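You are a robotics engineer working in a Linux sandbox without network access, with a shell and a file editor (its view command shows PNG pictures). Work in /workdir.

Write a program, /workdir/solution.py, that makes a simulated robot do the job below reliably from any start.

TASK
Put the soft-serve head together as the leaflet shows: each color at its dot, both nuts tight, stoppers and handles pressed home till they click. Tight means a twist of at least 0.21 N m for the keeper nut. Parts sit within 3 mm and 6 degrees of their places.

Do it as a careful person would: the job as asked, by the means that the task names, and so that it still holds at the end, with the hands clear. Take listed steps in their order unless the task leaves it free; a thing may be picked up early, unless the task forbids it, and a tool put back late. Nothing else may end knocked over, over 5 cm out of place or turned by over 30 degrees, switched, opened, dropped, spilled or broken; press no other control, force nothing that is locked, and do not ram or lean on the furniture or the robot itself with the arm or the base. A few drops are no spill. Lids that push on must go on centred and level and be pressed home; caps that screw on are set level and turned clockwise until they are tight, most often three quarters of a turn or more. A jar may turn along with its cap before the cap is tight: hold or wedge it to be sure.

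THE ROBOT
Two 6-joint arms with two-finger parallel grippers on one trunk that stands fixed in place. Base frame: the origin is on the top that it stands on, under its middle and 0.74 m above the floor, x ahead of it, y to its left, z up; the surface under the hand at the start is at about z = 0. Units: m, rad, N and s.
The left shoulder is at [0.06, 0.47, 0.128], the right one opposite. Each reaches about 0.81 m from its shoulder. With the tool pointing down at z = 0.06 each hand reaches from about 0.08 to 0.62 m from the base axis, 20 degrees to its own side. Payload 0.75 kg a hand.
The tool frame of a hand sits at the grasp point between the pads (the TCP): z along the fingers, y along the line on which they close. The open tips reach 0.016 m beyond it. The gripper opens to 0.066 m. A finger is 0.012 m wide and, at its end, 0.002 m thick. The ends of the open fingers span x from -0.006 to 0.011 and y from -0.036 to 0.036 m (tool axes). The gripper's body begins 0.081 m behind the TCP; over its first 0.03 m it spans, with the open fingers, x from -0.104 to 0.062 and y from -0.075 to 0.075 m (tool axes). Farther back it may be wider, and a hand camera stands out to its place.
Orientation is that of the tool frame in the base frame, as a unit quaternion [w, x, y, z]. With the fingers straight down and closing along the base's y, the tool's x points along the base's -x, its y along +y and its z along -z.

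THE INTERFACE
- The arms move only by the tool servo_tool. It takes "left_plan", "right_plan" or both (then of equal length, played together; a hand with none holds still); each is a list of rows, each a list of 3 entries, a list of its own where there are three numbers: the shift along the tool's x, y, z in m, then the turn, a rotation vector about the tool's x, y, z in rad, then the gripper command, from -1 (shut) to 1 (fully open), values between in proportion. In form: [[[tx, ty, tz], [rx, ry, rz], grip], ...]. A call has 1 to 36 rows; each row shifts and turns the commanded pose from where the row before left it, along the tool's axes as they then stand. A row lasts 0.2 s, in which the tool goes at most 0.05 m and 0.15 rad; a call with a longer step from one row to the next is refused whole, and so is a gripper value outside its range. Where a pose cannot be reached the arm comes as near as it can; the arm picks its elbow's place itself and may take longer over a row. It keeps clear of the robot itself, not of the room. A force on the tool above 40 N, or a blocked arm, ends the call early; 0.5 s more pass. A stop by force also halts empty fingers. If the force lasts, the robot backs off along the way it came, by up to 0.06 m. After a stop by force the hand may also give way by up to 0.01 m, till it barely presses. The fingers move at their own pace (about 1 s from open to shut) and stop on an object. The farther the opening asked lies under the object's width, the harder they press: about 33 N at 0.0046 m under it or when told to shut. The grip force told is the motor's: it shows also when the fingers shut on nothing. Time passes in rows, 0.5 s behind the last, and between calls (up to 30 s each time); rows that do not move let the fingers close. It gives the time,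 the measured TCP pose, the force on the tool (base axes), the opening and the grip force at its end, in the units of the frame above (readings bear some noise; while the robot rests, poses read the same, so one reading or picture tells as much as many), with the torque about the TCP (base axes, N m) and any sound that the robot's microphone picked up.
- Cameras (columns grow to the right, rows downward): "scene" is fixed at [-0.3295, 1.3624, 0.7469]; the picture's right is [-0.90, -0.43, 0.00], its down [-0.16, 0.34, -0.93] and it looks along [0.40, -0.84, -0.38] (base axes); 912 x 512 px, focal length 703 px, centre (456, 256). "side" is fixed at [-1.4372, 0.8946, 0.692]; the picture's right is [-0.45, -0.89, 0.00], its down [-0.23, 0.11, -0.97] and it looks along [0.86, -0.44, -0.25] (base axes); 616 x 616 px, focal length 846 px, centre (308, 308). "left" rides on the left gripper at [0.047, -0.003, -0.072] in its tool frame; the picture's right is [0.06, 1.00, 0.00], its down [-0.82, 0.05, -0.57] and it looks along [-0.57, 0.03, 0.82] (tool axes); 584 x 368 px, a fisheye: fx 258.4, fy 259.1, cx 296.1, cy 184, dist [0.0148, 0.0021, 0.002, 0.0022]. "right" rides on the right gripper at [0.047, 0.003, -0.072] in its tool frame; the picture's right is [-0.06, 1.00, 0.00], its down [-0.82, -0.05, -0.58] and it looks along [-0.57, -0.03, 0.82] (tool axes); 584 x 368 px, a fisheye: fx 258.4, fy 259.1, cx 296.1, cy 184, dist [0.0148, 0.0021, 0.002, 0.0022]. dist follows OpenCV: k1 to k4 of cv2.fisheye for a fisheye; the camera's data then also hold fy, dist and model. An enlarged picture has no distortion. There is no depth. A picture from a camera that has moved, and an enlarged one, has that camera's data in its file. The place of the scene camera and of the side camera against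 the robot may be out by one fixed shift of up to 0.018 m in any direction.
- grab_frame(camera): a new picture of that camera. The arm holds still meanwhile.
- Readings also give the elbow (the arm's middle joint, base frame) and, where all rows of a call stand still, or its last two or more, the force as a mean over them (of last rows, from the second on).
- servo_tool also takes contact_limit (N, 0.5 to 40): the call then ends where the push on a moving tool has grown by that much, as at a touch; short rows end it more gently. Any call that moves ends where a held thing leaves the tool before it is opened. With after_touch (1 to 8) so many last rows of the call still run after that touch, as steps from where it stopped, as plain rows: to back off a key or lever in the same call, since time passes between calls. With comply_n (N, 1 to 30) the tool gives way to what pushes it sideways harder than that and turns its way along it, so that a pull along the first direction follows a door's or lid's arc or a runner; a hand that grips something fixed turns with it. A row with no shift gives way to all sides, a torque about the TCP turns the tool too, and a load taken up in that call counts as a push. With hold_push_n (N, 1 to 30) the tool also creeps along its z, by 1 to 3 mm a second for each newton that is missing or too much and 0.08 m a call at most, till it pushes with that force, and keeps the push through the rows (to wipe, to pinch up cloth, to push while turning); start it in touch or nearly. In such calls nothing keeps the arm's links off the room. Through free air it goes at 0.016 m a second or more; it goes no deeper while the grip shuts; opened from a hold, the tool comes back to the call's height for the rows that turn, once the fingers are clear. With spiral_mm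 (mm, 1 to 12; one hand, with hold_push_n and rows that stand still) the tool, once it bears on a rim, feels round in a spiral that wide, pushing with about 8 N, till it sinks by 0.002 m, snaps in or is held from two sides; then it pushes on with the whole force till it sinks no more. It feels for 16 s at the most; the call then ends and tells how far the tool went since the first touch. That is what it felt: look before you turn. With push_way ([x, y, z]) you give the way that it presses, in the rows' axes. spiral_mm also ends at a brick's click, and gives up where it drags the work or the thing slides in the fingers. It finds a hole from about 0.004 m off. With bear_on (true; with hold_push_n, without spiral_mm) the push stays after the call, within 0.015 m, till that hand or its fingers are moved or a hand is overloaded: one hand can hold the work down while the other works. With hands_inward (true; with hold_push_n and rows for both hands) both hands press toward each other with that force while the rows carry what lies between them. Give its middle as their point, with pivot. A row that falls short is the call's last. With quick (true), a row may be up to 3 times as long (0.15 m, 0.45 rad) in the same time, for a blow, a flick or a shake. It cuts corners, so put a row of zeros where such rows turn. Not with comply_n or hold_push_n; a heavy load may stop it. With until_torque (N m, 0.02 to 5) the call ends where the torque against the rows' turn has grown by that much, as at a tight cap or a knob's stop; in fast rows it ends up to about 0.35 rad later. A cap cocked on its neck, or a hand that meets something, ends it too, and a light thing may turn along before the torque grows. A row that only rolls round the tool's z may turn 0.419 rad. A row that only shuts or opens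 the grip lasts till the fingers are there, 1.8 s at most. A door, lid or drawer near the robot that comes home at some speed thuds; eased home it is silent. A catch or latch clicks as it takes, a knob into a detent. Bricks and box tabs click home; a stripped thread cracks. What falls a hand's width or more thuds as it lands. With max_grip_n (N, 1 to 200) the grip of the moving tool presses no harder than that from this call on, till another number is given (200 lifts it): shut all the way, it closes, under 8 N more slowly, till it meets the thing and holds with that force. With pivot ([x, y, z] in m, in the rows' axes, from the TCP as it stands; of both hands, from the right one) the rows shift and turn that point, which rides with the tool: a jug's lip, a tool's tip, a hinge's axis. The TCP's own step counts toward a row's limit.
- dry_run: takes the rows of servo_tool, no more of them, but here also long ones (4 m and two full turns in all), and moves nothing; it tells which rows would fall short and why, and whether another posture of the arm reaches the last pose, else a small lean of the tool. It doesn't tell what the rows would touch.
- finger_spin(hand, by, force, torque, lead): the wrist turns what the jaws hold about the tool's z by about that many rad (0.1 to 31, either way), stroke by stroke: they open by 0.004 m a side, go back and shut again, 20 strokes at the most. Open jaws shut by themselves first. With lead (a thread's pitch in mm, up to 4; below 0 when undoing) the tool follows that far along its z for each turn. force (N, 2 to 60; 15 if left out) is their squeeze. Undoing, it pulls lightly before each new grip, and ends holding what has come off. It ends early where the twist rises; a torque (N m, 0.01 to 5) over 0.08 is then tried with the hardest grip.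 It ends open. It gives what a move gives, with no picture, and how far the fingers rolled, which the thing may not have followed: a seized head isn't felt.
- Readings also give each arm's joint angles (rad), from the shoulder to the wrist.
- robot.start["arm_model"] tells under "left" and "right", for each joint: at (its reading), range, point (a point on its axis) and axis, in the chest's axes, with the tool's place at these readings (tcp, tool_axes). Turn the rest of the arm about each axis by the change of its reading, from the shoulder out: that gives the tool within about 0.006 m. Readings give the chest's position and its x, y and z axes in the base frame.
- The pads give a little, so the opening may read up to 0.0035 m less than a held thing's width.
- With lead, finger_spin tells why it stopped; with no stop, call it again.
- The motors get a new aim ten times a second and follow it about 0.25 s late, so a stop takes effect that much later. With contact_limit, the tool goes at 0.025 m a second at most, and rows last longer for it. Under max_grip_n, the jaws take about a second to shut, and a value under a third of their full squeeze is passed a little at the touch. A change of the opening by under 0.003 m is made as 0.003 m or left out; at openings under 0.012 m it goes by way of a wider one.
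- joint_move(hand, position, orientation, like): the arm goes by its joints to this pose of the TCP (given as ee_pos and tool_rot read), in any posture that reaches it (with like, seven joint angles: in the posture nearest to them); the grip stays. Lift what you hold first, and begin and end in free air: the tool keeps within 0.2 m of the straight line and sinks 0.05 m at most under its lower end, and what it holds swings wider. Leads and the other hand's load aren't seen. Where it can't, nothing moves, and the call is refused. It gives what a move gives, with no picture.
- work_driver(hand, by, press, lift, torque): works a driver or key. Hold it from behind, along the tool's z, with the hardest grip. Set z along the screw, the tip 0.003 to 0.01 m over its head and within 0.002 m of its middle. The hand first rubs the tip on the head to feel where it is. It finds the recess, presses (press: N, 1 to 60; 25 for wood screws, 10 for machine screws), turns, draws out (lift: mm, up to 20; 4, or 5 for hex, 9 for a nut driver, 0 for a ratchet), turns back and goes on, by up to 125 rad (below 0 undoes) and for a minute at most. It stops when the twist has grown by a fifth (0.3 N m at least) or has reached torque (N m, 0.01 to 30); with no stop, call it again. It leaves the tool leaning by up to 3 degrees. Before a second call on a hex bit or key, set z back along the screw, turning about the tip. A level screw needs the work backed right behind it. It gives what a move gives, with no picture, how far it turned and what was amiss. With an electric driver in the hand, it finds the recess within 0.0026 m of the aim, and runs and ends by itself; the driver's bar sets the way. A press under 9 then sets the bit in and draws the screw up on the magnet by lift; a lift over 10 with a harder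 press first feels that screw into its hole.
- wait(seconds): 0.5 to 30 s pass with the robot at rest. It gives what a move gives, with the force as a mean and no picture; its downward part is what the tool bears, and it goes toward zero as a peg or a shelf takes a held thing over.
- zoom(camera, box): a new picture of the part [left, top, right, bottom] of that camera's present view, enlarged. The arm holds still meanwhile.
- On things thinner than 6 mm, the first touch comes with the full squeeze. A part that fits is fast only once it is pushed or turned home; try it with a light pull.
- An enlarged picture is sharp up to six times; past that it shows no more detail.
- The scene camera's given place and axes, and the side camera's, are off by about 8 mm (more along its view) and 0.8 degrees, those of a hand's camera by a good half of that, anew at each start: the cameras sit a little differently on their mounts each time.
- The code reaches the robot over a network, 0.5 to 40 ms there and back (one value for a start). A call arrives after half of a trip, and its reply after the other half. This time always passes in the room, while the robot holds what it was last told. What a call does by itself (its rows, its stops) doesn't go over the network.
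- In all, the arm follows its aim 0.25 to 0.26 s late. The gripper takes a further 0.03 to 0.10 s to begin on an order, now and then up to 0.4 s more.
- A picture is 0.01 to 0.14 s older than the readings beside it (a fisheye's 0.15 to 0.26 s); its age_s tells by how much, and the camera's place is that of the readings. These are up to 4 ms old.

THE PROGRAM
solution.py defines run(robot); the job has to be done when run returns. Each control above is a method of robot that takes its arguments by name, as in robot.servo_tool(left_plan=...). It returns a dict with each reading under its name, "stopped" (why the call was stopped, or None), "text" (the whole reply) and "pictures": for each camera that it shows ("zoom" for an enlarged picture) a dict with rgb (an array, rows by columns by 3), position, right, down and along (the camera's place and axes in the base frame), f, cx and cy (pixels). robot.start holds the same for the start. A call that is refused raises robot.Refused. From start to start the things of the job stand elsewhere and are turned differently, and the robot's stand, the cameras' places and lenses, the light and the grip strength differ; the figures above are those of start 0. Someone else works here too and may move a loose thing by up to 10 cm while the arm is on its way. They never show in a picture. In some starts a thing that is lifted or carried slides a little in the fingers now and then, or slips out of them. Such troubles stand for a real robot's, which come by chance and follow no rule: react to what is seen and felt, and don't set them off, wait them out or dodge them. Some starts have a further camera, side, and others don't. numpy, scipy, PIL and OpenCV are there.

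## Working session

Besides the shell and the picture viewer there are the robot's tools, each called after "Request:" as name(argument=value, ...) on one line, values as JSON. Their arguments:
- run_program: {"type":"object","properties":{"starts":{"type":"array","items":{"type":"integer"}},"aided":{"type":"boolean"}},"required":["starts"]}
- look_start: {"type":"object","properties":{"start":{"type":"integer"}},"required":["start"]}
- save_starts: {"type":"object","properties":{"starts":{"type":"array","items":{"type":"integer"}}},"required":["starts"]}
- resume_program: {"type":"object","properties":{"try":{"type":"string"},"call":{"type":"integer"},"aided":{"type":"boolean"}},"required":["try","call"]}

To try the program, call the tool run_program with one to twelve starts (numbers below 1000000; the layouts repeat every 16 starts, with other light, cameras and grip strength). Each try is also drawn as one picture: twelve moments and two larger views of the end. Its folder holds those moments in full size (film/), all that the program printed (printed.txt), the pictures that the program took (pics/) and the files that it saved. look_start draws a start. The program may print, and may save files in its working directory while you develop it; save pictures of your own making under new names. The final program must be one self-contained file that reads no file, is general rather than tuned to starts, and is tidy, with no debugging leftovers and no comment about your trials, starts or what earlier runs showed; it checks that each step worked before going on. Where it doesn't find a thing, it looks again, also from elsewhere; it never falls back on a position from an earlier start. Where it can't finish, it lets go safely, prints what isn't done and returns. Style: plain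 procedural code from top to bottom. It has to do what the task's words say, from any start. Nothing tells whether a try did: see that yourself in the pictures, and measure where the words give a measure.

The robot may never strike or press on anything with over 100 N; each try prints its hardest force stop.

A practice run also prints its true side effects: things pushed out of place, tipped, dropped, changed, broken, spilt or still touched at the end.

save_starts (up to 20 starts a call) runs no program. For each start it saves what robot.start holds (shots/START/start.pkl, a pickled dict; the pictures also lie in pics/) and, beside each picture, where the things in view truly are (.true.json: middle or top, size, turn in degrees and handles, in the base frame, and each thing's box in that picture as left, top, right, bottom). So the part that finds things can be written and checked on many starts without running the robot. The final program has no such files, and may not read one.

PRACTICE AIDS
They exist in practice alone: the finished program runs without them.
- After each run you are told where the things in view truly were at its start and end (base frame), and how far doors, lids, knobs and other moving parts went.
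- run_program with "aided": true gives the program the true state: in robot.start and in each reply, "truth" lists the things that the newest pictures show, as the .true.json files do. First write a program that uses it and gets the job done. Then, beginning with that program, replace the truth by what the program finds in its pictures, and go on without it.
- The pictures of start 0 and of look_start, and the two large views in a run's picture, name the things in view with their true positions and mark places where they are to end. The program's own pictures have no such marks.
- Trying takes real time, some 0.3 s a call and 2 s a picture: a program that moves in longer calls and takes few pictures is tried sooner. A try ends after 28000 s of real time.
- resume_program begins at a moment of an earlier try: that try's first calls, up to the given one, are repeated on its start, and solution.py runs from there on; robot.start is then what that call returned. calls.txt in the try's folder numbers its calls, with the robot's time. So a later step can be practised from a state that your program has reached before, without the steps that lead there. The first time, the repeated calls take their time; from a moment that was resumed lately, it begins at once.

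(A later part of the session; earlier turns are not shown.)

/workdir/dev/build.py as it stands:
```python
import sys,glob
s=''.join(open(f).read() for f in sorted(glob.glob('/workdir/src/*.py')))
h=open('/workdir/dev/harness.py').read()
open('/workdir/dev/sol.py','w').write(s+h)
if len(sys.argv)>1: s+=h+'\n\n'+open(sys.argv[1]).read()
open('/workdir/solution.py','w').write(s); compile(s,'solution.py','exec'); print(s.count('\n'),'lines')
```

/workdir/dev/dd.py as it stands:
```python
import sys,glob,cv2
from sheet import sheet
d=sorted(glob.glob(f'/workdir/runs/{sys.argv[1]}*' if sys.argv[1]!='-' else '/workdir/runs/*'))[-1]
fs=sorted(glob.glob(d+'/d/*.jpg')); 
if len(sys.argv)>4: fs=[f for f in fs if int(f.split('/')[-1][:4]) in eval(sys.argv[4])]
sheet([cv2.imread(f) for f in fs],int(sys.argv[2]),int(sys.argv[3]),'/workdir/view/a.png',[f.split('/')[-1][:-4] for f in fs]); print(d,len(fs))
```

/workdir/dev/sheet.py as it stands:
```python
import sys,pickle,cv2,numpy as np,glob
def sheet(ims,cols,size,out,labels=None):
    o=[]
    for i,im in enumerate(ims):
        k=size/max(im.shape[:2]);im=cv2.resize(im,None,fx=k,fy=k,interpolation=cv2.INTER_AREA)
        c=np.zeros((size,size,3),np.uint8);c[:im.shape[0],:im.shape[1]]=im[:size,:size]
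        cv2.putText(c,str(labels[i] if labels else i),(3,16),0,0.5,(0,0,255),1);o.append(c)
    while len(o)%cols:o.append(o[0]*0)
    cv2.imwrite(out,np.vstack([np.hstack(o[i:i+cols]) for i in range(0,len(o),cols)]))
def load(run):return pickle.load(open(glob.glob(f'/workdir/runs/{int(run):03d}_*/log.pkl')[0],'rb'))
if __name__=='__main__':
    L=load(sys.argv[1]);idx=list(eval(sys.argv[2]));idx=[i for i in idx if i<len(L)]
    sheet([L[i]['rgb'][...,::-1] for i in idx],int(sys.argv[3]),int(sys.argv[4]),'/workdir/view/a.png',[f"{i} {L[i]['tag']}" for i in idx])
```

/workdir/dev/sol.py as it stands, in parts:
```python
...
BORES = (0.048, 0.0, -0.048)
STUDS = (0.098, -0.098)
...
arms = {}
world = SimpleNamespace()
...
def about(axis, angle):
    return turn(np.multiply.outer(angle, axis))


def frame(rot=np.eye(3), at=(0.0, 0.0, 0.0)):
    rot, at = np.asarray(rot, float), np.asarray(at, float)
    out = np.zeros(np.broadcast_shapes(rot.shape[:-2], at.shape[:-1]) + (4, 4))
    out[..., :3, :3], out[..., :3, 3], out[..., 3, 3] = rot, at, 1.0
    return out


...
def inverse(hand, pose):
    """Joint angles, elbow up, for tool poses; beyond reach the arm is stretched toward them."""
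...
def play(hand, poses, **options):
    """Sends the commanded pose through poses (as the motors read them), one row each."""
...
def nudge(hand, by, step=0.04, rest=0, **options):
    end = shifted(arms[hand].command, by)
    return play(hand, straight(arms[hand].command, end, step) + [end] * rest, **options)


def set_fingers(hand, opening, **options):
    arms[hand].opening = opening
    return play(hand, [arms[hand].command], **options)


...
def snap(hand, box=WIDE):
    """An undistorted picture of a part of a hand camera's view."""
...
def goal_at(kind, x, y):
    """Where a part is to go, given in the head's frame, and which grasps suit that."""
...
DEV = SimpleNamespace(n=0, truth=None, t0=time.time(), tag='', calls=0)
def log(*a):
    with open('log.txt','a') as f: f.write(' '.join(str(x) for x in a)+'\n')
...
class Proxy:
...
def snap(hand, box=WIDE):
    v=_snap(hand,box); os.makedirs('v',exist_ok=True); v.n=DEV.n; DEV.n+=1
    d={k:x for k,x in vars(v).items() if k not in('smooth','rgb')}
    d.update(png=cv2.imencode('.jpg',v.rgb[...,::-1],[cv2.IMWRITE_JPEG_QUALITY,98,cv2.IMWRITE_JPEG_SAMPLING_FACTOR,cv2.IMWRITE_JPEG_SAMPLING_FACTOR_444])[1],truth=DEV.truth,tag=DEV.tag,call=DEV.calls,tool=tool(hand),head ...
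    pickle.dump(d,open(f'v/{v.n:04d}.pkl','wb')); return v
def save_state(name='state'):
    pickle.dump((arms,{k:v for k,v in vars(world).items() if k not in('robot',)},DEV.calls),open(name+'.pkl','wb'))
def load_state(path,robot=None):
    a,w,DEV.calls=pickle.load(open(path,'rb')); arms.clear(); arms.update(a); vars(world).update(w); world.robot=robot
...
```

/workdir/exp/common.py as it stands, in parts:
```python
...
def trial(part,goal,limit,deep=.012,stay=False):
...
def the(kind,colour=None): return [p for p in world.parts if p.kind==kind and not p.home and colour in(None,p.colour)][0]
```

Request:
resume_program(try="016_start2", call=476, aided=true)

```text
start 2: the program ran to its end; ended at 859 s after 73 calls; force stops 0; side effects: ss nut1 is still touched; picture: runs/018_start2/film.png
truly, at the start (base frame, m): chocolate draw valve middle [0.359, 0.222, 0.072], turned -102.0 degrees; return spring middle [0.215, 0.447, 0.015], turned 1.0 degrees; twist draw valve middle [0.382, 0.332, 0.072], turned -102.0 degrees; return spring middle [0.153, 0.201, 0.015], turned -156.0 degrees; vanilla draw valve middle [0.371, 0.277, 0.072], turned -102.0 degrees; return spring middle [0.165, 0.247, 0.015], turned 3.0 degrees; keeper bar middle [0.175, 0.029, 0.018], turned -70.0 degrees; chocolate draw handle middle [0.332, -0.225, 0.042], turned -90.0 degrees; twist draw handle middle [0.239, -0.404, 0.012], turned -94.0 degrees; vanilla draw handle middle [0.291, -0.192, 0.02], turned -133.0 degrees; prime stopper middle [0.085, -0.091, 0.009], turned 43.0 degrees; keeper nut middle [0.115, -0.229, 0.01], turned -141.0 degrees; prime stopper middle [0.152, -0.132, 0.009], turned -118.0 degrees; keeper nut middle [0.342, -0.378, 0.01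], turned 28.0 degrees; valve board middle [0.329, 0.286, 0.014], turned -102.0 degrees; soft-serve head leaflet middle [0.516, -0.075, 0.133], turned -98.0 degrees
truly, at the end (base frame, m): chocolate draw valve middle [0.28, 0.097, 0.114], turned 59.0 degrees; return spring middle [0.28, 0.002, 0.127], turned 135.0 degrees; twist draw valve middle [0.28, 0.05, 0.114], turned -102.0 degrees; return spring middle [0.28, 0.097, 0.127], turned -95.0 degrees; vanilla draw valve middle [0.28, 0.001, 0.114], turned -132.0 degrees; return spring middle [0.281, 0.05, 0.127], turned 69.0 degrees; keeper bar middle [0.28, 0.05, 0.146], turned 90.0 degrees; chocolate draw handle middle [0.332, -0.225, 0.042], turned -90.0 degrees; twist draw handle middle [0.239, -0.404, 0.012], turned -94.0 degrees; vanilla draw handle middle [0.291, -0.192, 0.02], turned -133.0 degrees; prime stopper middle [0.328, -0.012, 0.1], turned -31.0 degrees; keeper nut middle [0.115, -0.229, 0.01], turned -141.0 degrees; prime stopper middle [0.34, 0.125, 0.109], turned 77.0 degrees; keeper nut middle [0.28, -0.048, 0.16], turned 124.0 degrees; bar rest middle [0.175, 0.029, 0.007], turned -70.0 degrees; handle board middle [0.29, -0.225, 0.015], turned -90.0 degrees
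```

```bash
cd /workdir; cat $(ls -d runs/* | tail -1)/log.txt | cut -c1-220; tail -1 $(ls -d runs/* | tail -1)/calls.txt
```

```text
start [ 2.7  1.5 30.1] q6 0.602 -0.003 [1.3 3.1 0. ] [-0.04 -0.12  0.  ] 0.0266 [([0.28, -0.048, 0.167], 124.0, 0)]
rolled [-0.  -3.  29.8] q6 2.689 0.011 [-2.2 -5.4  5.3] [-0.16  0.34  0.06] 0.0266 [([0.28, -0.048, 0.167], 5.0, 0)]
back [-1.2  0.3 30.2] q6 -2.701 -0.005 [-2.  -5.2 -1.4] [ 0.12 -0.1  -0.02] 0.0376 
shut [-0.3 -0.6 30.3] q6 -2.705 -0.002 [-2.14 -3.67 -0.87] [ 0.05 -0.13  0.  ] 0.0268 
rolled [ 0.3 -0.7 29.1] q6 2.69 0.01 [-2.  -4.9 -0.3] [ 0.15 -0.1   0.07] 0.0268 [([0.28, -0.048, 0.166], 56.0, 0)]
back [ 0.5  0.5 29.9] q6 -2.697 -0.003 [0.5 0.4 0. ] [-0.02 -0.01 -0.03] 0.0378 
shut [ 0.7  0.3 29.9] q6 -2.697 -0.003 [0.32 0.09 0.2 ] [0.22 0.12 0.05] 0.0262 
rolled [ 0.3  0.5 28.6] q6 2.691 0.009 [ 2.1  3.1 -0.7] [0.   0.25 0.02] 0.0262 [([0.28, -0.048, 0.165], 107.0, 0)]
back [ 0.3  0.6 28.5] q6 -2.699 -0.001 [1.1 4.  1.3] [-0.01 -0.03 -0.01] 0.0381 
shut [ 0.7  0.2 28.5] q6 -2.698 -0.002 [1.13 2.02 0.13] [ 0.12  0.04 -0.01] 0.0264 
rolled [ 0.2  0.3 27.8] q6 2.697 0.003 [2.8 3.9 0. ] [-0.05  0.25  0.04] 0.0264 [([0.28, -0.048, 0.164], 159.0, 0)]
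back [ 0.2 -0.1 27.4] q6 -2.694 -0.006 [ 0.3  0.8 -0.7] [ 0.   -0.08  0.  ] 0.0383 
shut [ 0.1 -0.1 27.5] q6 -2.694 -0.006 [ 0.18  0.07 -0.12] [ 0.11 -0.06  0.02] 0.0268 
rolled [ 0.3 -0.1 26.7] q6 2.696 0.004 [ 1.9  3.4 -0.4] [-0.04  0.13  0.04] 0.0268 [([0.28, -0.048, 0.163], -148.0, 0)]
back [ 0.1 -0.3 26.9] q6 -2.692 -0.007 [ 0.3  1.9 -0.8] [-0.03  0.04 -0.01] 0.0378 
shut [-0.  -0.3 27. ] q6 -2.696 -0.003 [1.66 2.91 0.19] [-0.1   0.07  0.  ] 0.0266 
rolled [ 0.2 -0.3 25.8] q6 2.701 -0.001 [ 0.5  1.3 -0.4] [0.05 0.33 0.06] 0.0266 [([0.28, -0.048, 0.162], -98.0, 0)]
back [ 0.1  0.1 26.5] q6 -2.693 -0.007 [0.6 1.2 0.8] [-0.02  0.06 -0.01] 0.0376 
shut [ 0.5  0.1 26.5] q6 -2.693 -0.007 [1.46 2.72 1.29] [-0.19  0.06  0.  ] 0.026 
rolled [ 0.1  0.4 25.5] q6 2.698 0.002 [1.4 3.1 0.3] [-0.18  0.29  0.07] 0.026 [([0.28, -0.048, 0.161], -46.0, 0)]
back [-0.1  0.4 24.9] q6 -2.691 -0.011 [2.4 4.4 0.9] [-0.09  0.04 -0.02] 0.0381 
shut [ 0.4 -0.1 24.8] q6 -2.691 -0.011 [1.52 3.12 0.05] [-0.14 -0.11 -0.01] 0.0266 
   [call 409 t=841.2] stopped in row 34 (right hand): the torque grew by the amount asked; the commanded pose is now the measured one :: stopped in row 34 (right hand): the torque grew by the amount asked; the commanded 
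stopped [ 0.4  0.3 24.4] q6 0.519 0.0 [-1.1 -1.8  0.1] [ 0.08  0.02 -0.11] 0.0266 [([0.28, -0.048, 0.16], 131.0, 0)]
creep [ 0.4  0.3 24.4] q6 0.517 0.022 [-0.8 -2.  -0.3] [ 0.26  0.09 -0.02] 0.0266 [([0.28, -0.048, 0.16], 131.0, 0)]
creep [ 0.4  0.3 24.4] q6 0.519 0.04 [-0.1  0.8  0.4] [-0.1   0.03  0.09] 0.0266 
creep [ 0.4  0.3 24.4] q6 0.532 0.047 [ 0.6 -0.4  0.9] [0.   0.09 0.19] 0.0266 
creep [ 0.4  0.3 24.4] q6 0.546 0.053 [0.8 0.1 0.2] [-0.05 -0.01  0.21] 0.0266 
creep [ 0.4  0.3 24.4] q6 0.567 0.052 [ 0.8 -0.1 -0.1] [-0.2  -0.08  0.26] 0.0266 
creep [ 0.4  0.3 24.4] q6 0.581 0.058 [ 0.7 -0.4  0.8] [0.07 0.12 0.22] 0.0266 [([0.28, -0.048, 0.16], 127.0, 0)]
creep [ 0.4  0.3 24.4] q6 0.6 0.06 [ 1.1 -0.7  1.5] [-0.14 -0.03  0.25] 0.0266 
creep [ 0.4  0.3 24.4] q6 0.618 0.061 [ 0.5 -0.1  0. ] [-0.09 -0.03  0.27] 0.0266 
creep [ 0.4  0.3 24.4] q6 0.643 0.056 [0.3 1.  0.3] [-0.11 -0.02  0.24] 0.0264 
creep [ 0.2  0.3 24.4] q6 0.676 0.044 [-1.3 -1.7  0.4] [0.19 0.06 0.17] 0.0264 
creep [ 0.2  0.3 24.4] q6 0.686 0.054 [0.1 1.1 0.1] [-0.15 -0.06  0.2 ] 0.0262 [([0.28, -0.048, 0.16], 126.0, 0)]
creep [ 0.2  0.3 24.4] q6 0.7 0.059 [ 0.6 -0.2  0.8] [-0.03  0.04  0.25] 0.0262 
creep [ 0.2  0.3 24.4] q6 0.715 0.065 [ 1.5 -0.7 -0.2] [-0.06  0.05  0.3 ] 0.0262 
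creep [ 0.2  0.3 24.4] q6 0.735 0.064 [1.  0.5 1. ] [-0.18 -0.04  0.26] 0.0262 
creep [ 0.3  0.3 24.4] q6 0.751 0.068 [ 0.7 -0.3  1. ] [-0.06  0.    0.37] 0.0262 
creep [ 0.3  0.3 24.4] q6 0.774 0.066 [0.9 0.8 0.7] [-0.18 -0.02  0.32] 0.0262 [([0.28, -0.048, 0.16], 124.0, 0)]
end [ 0.3  0.3 24.4] q6 0.774 0.066 [0.9 0.8 0.7] [-0.18 -0.02  0.32] 0.0262 [([0.28, -0.048, 0.16], 124.0, 0)]
549 859.3 s zoom
```

```bash
cd /workdir
cat exp/common.py > exp/s5.py; cat >> exp/s5.py <<'E'
def run(robot):
    load_state('/workdir/runs/018_start2/state.pkl',Proxy(robot))
    hand='right'; arm=arms[hand]; goal=goal_at('nut',0,STUDS[1])
    def st(tag,pic=True):
        if pic: v=snap(hand,[230,120,360,250])
        log(tag,'q6',arm.q[5].round(3),(inverse(hand,arm.command)[5]-arm.q[5]).round(3),arm.torque[2],arm.width,[(t['centre'],t['yaw']) for t in DEV.truth if 'nut' in t['name'] and t['centre'][2]>.1] if pic else '')
    def roll(to,step,**o):
        by=to-inverse(hand,arm.command)[5]; n=int(abs(by)/step)+1
        return play(hand,[arm.command@frame(about(Z,by*k/n)) for k in range(1,n+1)],**o)
    try:
        for k in range(20):
            roll(inverse(hand,arm.command)[5]+.05,.015); st('creep')
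        set_fingers(hand,.04); st('open'); arm.part.pose=goal.pose; arm.part.home=True; arm.part=None
        nudge(hand,.06*Z); roll(0,.4)
        for k in (0,1,2): trial(the('handle',world.dots[k]),goal_at('handle',0,BORES[k]),30,.03)
    except Exception: log(traceback.format_exc())
    save_state()
E
python3 dev/build.py exp/s5.py
```

```text
1516 lines
```

Request:
resume_program(try="018_start2", call=549, aided=true)

```text
start 2: the program ran to its end; ended at 999 s after 127 calls; force stops 0; side effects: ss handle2 is still touched; picture: runs/019_start2/film.png
truly, at the start (base frame, m): chocolate draw valve middle [0.359, 0.222, 0.072], turned -102.0 degrees; return spring middle [0.215, 0.447, 0.015], turned 1.0 degrees; twist draw valve middle [0.382, 0.332, 0.072], turned -102.0 degrees; return spring middle [0.153, 0.201, 0.015], turned -156.0 degrees; vanilla draw valve middle [0.371, 0.277, 0.072], turned -102.0 degrees; return spring middle [0.165, 0.247, 0.015], turned 3.0 degrees; keeper bar middle [0.175, 0.029, 0.018], turned -70.0 degrees; chocolate draw handle middle [0.332, -0.225, 0.042], turned -90.0 degrees; twist draw handle middle [0.239, -0.404, 0.012], turned -94.0 degrees; vanilla draw handle middle [0.291, -0.192, 0.02], turned -133.0 degrees; prime stopper middle [0.085, -0.091, 0.009], turned 43.0 degrees; keeper nut middle [0.115, -0.229, 0.01], turned -141.0 degrees; prime stopper middle [0.152, -0.132, 0.009], turned -118.0 degrees; keeper nut middle [0.342, -0.378, 0.01], turned 28.0 degrees; valve board middle [0.329, 0.286, 0.014], turned -102.0 degrees; soft-serve head leaflet middle [0.516, -0.075, 0.133], turned -98.0 degrees
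truly, at the end (base frame, m): chocolate draw valve middle [0.28, 0.098, 0.114], turned 59.0 degrees; return spring middle [0.28, 0.002, 0.127], turned 135.0 degrees; twist draw valve middle [0.28, 0.05, 0.114], turned -102.0 degrees; return spring middle [0.28, 0.097, 0.127], turned -95.0 degrees; vanilla draw valve middle [0.28, 0.001, 0.114], turned -132.0 degrees; return spring middle [0.28, 0.05, 0.127], turned 69.0 degrees; keeper bar middle [0.28, 0.05, 0.146], turned 90.0 degrees; chocolate draw handle middle [0.28, 0.098, 0.198], turned 161.0 degrees; twist draw handle middle [0.28, 0.05, 0.198], turned -122.0 degrees; vanilla draw handle middle [0.277, -0.004, 0.224], turned -71.0 degrees; prime stopper middle [0.328, -0.012, 0.1], turned -31.0 degrees; keeper nut middle [0.115, -0.229, 0.01], turned -141.0 degrees; prime stopper middle [0.34, 0.125, 0.109], turned 77.0 degrees; keeper nut middle [0.28, -0.048, 0.16], turned 108.0 degrees; bar rest middle [0.175, 0.029, 0.007], turned -70.0 degrees; soft-serve head leaflet middle [0.516, -0.075, 0.133], turned -98.0 degrees
```

```bash
cd /workdir; cat $(ls -d runs/* | tail -1)/log.txt | cut -c1-200; tail -1 $(ls -d runs/* | tail -1)/calls.txt;  cd dev; python3 dd.py - 5 360
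```

```text
creep q6 0.816 0.074 0.39 0.026 [([0.28, -0.048, 0.16], 122.0)]
creep q6 0.858 0.081 0.46 0.0262 [([0.28, -0.048, 0.16], 121.0)]
creep q6 0.911 0.078 0.51 0.0262 [([0.28, -0.048, 0.16], 119.0)]
creep q6 0.953 0.087 0.56 0.0262 [([0.28, -0.048, 0.16], 117.0)]
creep q6 0.997 0.092 0.6 0.0262 [([0.28, -0.048, 0.16], 116.0)]
creep q6 1.046 0.094 0.58 0.0264 [([0.28, -0.048, 0.16], 114.0)]
creep q6 1.099 0.09 0.55 0.0264 [([0.28, -0.048, 0.16], 114.0)]
creep q6 1.158 0.082 0.53 0.0266 [([0.28, -0.048, 0.16], 114.0)]
creep q6 1.211 0.078 0.46 0.0266 [([0.28, -0.048, 0.16], 113.0)]
creep q6 1.276 0.063 0.31 0.0264 [([0.28, -0.048, 0.16], 113.0)]
creep q6 1.299 0.091 0.61 0.0264 [([0.28, -0.048, 0.16], 113.0)]
creep q6 1.378 0.061 0.4 0.026 [([0.28, -0.048, 0.16], 113.0)]
creep q6 1.421 0.068 0.33 0.0257 [([0.28, -0.048, 0.16], 113.0)]
creep q6 1.476 0.064 0.39 0.0257 [([0.28, -0.048, 0.16], 112.0)]
creep q6 1.516 0.073 0.44 0.0257 [([0.28, -0.048, 0.16], 112.0)]
creep q6 1.562 0.077 0.49 0.0255 [([0.28, -0.048, 0.16], 112.0)]
creep q6 1.585 0.104 0.69 0.0255 [([0.28, -0.048, 0.16], 112.0)]
creep q6 1.629 0.111 0.71 0.0255 [([0.28, -0.048, 0.16], 110.0)]
creep q6 1.673 0.117 0.79 0.0255 [([0.28, -0.048, 0.16], 108.0)]
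creep q6 1.743 0.096 0.61 0.0257 [([0.28, -0.048, 0.16], 108.0)]
open q6 1.815 0.024 0.05 0.0396 [([0.28, -0.048, 0.16], 108.0)]
===== handle brown right 0.42 0.24 0.19 False call 448
   last look 21 0.71 [ 0.0001 -0.0003 -0.0003 -0.0007 -0.0084 -0.    ]
   lower 4 [-0.1 -0.6 -0.1] [-2.  1. -4.] [0.7 0.4 2.4]
   grip 0.0238 33.0
   hold 22 0.72 foot [35.3 -0.7 46. ] was [34.9 -0.1 46.7] axis [-0.604   0.0134 -0.7969] was [-0.5795  0.0009 -0.815 ] 0.0235
   goal posture [0.2127] [1.2029 0.4652 1.0852 0.0151 0.9184 0.0002]
   hold 23 0.82 foot [35.4 -1.  46. ] was [35.3 -0.7 46. ] axis [-0.6056  0.0245 -0.7954] was [-0.604   0.0134 -0.7969] 0.0235
   lower 3 [  0.2  -0.1 -10.2] [-10.   9.   0.] [2.9 7.2 1.9]
0 [0.2 0.7 9.2] [2.  5.7 1.5]
1 [0.3 0.5 7.3] [1.9 6.6 2.1]
2 [0.5 0.8 7.3] [1.8 4.9 3.9]
3 [0.7 0.9 7.3] [2.  4.  5.5]
4 [0.8 1.3 7.3] [0.9 1.5 4.8]
5 [1.1 1.5 7.1] [1.8 3.7 6.8]
6 [1.3 1.5 6.9] [0.9 2.8 8.9]
7 [1.8 2.9 6.6] [ 2.1  2.4 11.2]
8 [2.  3.4 6.5] [ 1.5  2.6 12.2]
9 [2.2 4.3 6.5] [ 1.3  1.9 14. ]
10 [2.4 4.6 6.5] [ 0.8  2.2 14.4]
11 [2.6 5.4 6.7] [ 0.7  1.9 16.2]
12 [2.9 6.4 6.7] [ 0.1  1.9 17.3]
13 [3.4 7.5 6.6] [ 0.9  0.5 19.2]
14 [3.8 8.7 6.3] [ 1.   1.4 21. ]
   [call 477 t=932.2] None :: heard: snap
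15 [4.  9.2 5.7] [ 1.   1.8 24.7]
foot z 0.16373438997813652
[('chocolate draw handle', [0.282, 0.1, 0.197], 3)]
   [call 479 t=934.3] None :: right hand out of reach, approached as far as the arm can: row 1 (row 1: the arm can't take that pose from this posture; short by 0.0 m and 0.052 rad)
[('chocolate draw handle', [0.28, 0.098, 0.198], 0)]
===== handle blue right 0.91 0.51 0.4 False call 480
   last look 26 0.93 [ 0.0003 -0.0001 -0.0011  0.0034 -0.0104 -0.002 ]
   lower 3 [-0.4 -0.2  0.1] [-0.  5.  1.] [0.5 1.  1.5]
   grip 0.024 33.0
   hold 27 0.83 foot [41.8  0.4 50.5] was [40.8 -0.  50.1] axis [-0.7117 -0.0067 -0.7025] was [-0.6958  0.0007 -0.7182] 0.024
   goal posture [0.4017] [ 1.3312  0.2701  1.4257 -0.5875  0.8182  0.8755]
   hold 28 0.85 foot [41.9  0.5 50.4] was [41.8  0.4 50.5] axis [-0.7236 -0.006  -0.6902] was [-0.7117 -0.0067 -0.7025] 0.024
   lower 4 [ 0.4 -0.3 -2.6] [-7.  1.  1.] [1.5 2.9 0.7]
0 [ 0.3 -0.7 17. ] [0.8 3.5 2. ]
1 [-0.2 -1.4 12.1] [0.4 2.8 1.3]
2 [ 0.3 -0.4 12. ] [0.2 1.8 2.3]
3 [ 0.4 -0.5  9.9] [0.2 1.2 1.3]
4 [ 0.3 -0.2  7.6] [-0.7  1.2  3.1]
5 [1.  1.3 7.2] [-1.   1.2  6.5]
6 [1.2 2.9 7.2] [-0.6  1.1  8.7]
7 [1.7 4.2 6.9] [ 0.   0.7 12.7]
8 [2.2 4.7 6.9] [-0.7  0.4 14. ]
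9 [2.7 5.2 6.8] [-0.5 -0.1 14.2]
10 [3.6 6.1 6.9] [-2.  -0.9 16.4]
11 [4.6 7.2 6.9] [-1.6 -2.2 18.6]
12 [5.2 8.1 6.8] [-1.  -0.9 20.3]
13 [5.7 9.  6.6] [-1.2 -0.2 21.6]
   [call 508 t=977.0] None :: heard: snap
14 [6.6 9.6 5.6] [-1.5 -1.3 24.3]
foot z 0.16359402013999502
[('twist draw handle', [0.282, 0.053, 0.198], 3)]
   [call 510 t=979.1] None :: right hand out of reach, approached as far as the arm can: row 1 (row 1: the arm can't take that pose from this posture; short by 0.0 m and 0.052 rad)
[('twist draw handle', [0.28, 0.05, 0.198], 0)]
===== handle yellow right 0.96 0.41 0.54 False call 511
   last look 31 0.92 [-0.0008 -0.0009  0.      0.0036  0.0188 -0.0138]
   lower 3 [-0.2 -0.4 -0.2] [-6.  6.  1.] [-0.3  0.2  1.1]
   grip 0.0242 32.5
   hold 32 0.91 foot [46.9 -0.7 44.1] was [46.9 -0.2 43.8] axis [-0.7956  0.0121 -0.6057] was [-0.7947  0.0034 -0.607 ] 0.0242
   goal posture [0.5596] [ 0.9002  0.1524  1.6612  0.9081  0.8381 -1.2833]
Traceback (most recent call last):
  File "solution.py", line 1514, in run
    for k in (0,1,2): trial(the('handle',world.dots[k]),goal_at('handle',0,BORES[k]),30,.03)
                      ~~~~~^^^^^^^^^^^^^^^^^^^^^^^^^^^^^^^^^^^^^^^^^^^^^^^^^^^^^^^^^^^^^^^^^
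  File "solution.py", line 1484, in trial
    T=over_goal(hand,goal); measure_hold(hand); foot=arm.held[:3,3]; T=aimed(hand,goal,T)
  File "solution.py", line 1399, in over_goal
    travel(hand, joints_for(hand, shifted(tools[0], goal.rise * Z)), rest=2)
    ~~~~~~^^^^^^^^^^^^^^^^^^^^^^^^^^^^^^^^^^^^^^^^^^^^^^^^^^^^^^^^^^^^^^^^^^
  File "solution.py", line 485, in travel
    swing(hand, route, rest)
    ~~~~~^^^^^^^^^^^^^^^^^^^
  File "solution.py", line 441, in swing
    raise Setback('the arm fell short')
<run_path>.Setback: the arm fell short

676 999.4 s servo_tool
/workdir/runs/019_start2 12
```

View /workdir/view/a.png

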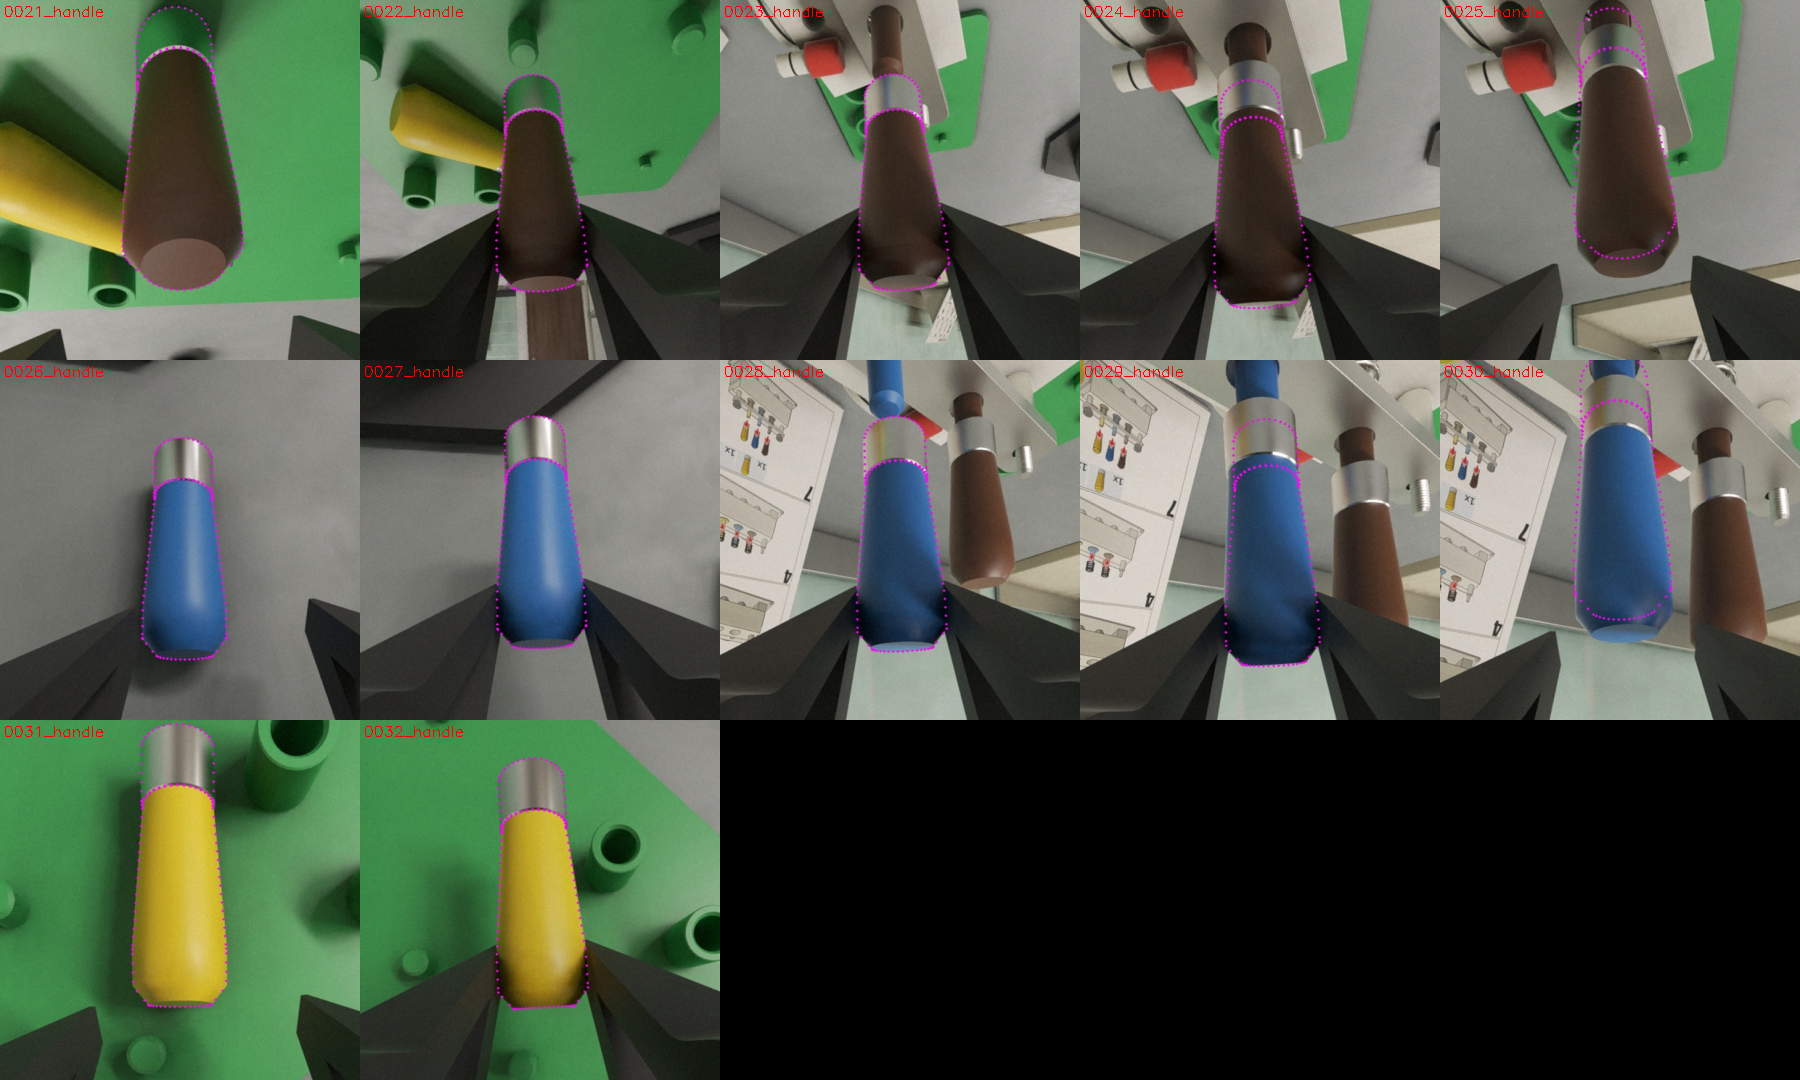

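```bash
cd /workdir && ls && ls src dev exp runs | head -100 && wc -l src/*.py
```

```text
dev
exp
pics
runs
shots
show_truth.py
solution.py
src
start0
view
dev:
__pycache__
ba0.py
ba1.py
build.py
cal1.py
cal4.pkl
dd.py
harness.py
id1.py
layouts.py
prof.py
rb.py
sheet.py
sol.py
t1.py
tfind.py
tfit.py
thelix.py
tools.py
tplan.py
tprof.py

exp:
band.py
collect.py
common.py
diag.py
find.py
s1.py
s2.py
s3.py
s4.py
s5.py

runs:
002_start0
003_start16
004_start0
005_start0
005_start1
005_start2
006_start0
007_start8
008_start0
008_start1
008_start10
008_start11
008_start12
008_start13
008_start14
008_start15
008_start2
008_start3
008_start5
008_start6
009_start6
010_start0
010_start6
011_start0
011_start10
011_start13
011_start15
011_start2
011_start3
011_start4
011_start5
011_start6
011_start8
012_start2
013_start2
014_start2
015_start2
016_start2
017_start2
018_start2
019_start2

src:
00_header.py
10_geometry.py
15_solids.py
20_motion.py
30_camera.py
40_measuring.py
45_finding.py
50_looking.py
60_planning.py
70_handling.py
80_start.py
   76 src/00_header.py
  123 src/10_geometry.py
  161 src/15_solids.py
  143 src/20_motion.py
  246 src/30_camera.py
  211 src/40_measuring.py
  121 src/45_finding.py
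  118 src/50_looking.py
  105 src/60_planning.py
   96 src/70_handling.py
   29 src/80_start.py
 1429 total
# Notes (persist across compaction / restarts; files >40MB vanish on restart)
Leaflet order: 2 stoppers (rear ledge) -> 3 valves (at dots; brown +y, blue mid, yellow -y) -> 3 springs on stems -> bar -> 2 nuts -> 3 handles.
Head frame: origin on table under middle bore, x to rear. top z=.110, block x+-.028,y+-.112, bores y=0,+-.048 r=.0144; ledge z=.100 to x=.066, holes (.048,+-.062) r=.0063;
 posts y=+-.098 shoulder z=.142, stud top .164; dots on front face z=.0887; block bottom .035.
Arm: commands persist (rows relative to last command). Error = const joint offsets + camera mount (resid .2mm). Friction hysteresis ~1mm horiz, 3mm z; 2-3 corrections give ~.6mm.
Zoom of hand cam = pinhole 584x584 crop, box must lie in picture. Runs are parallel, about real time. Layout = start%16 (hand start poses vary).
Source in src/*.py, `python3 dev/build.py [experiment.py]` concatenates to solution.py (experiment adds dev/harness.py).
```

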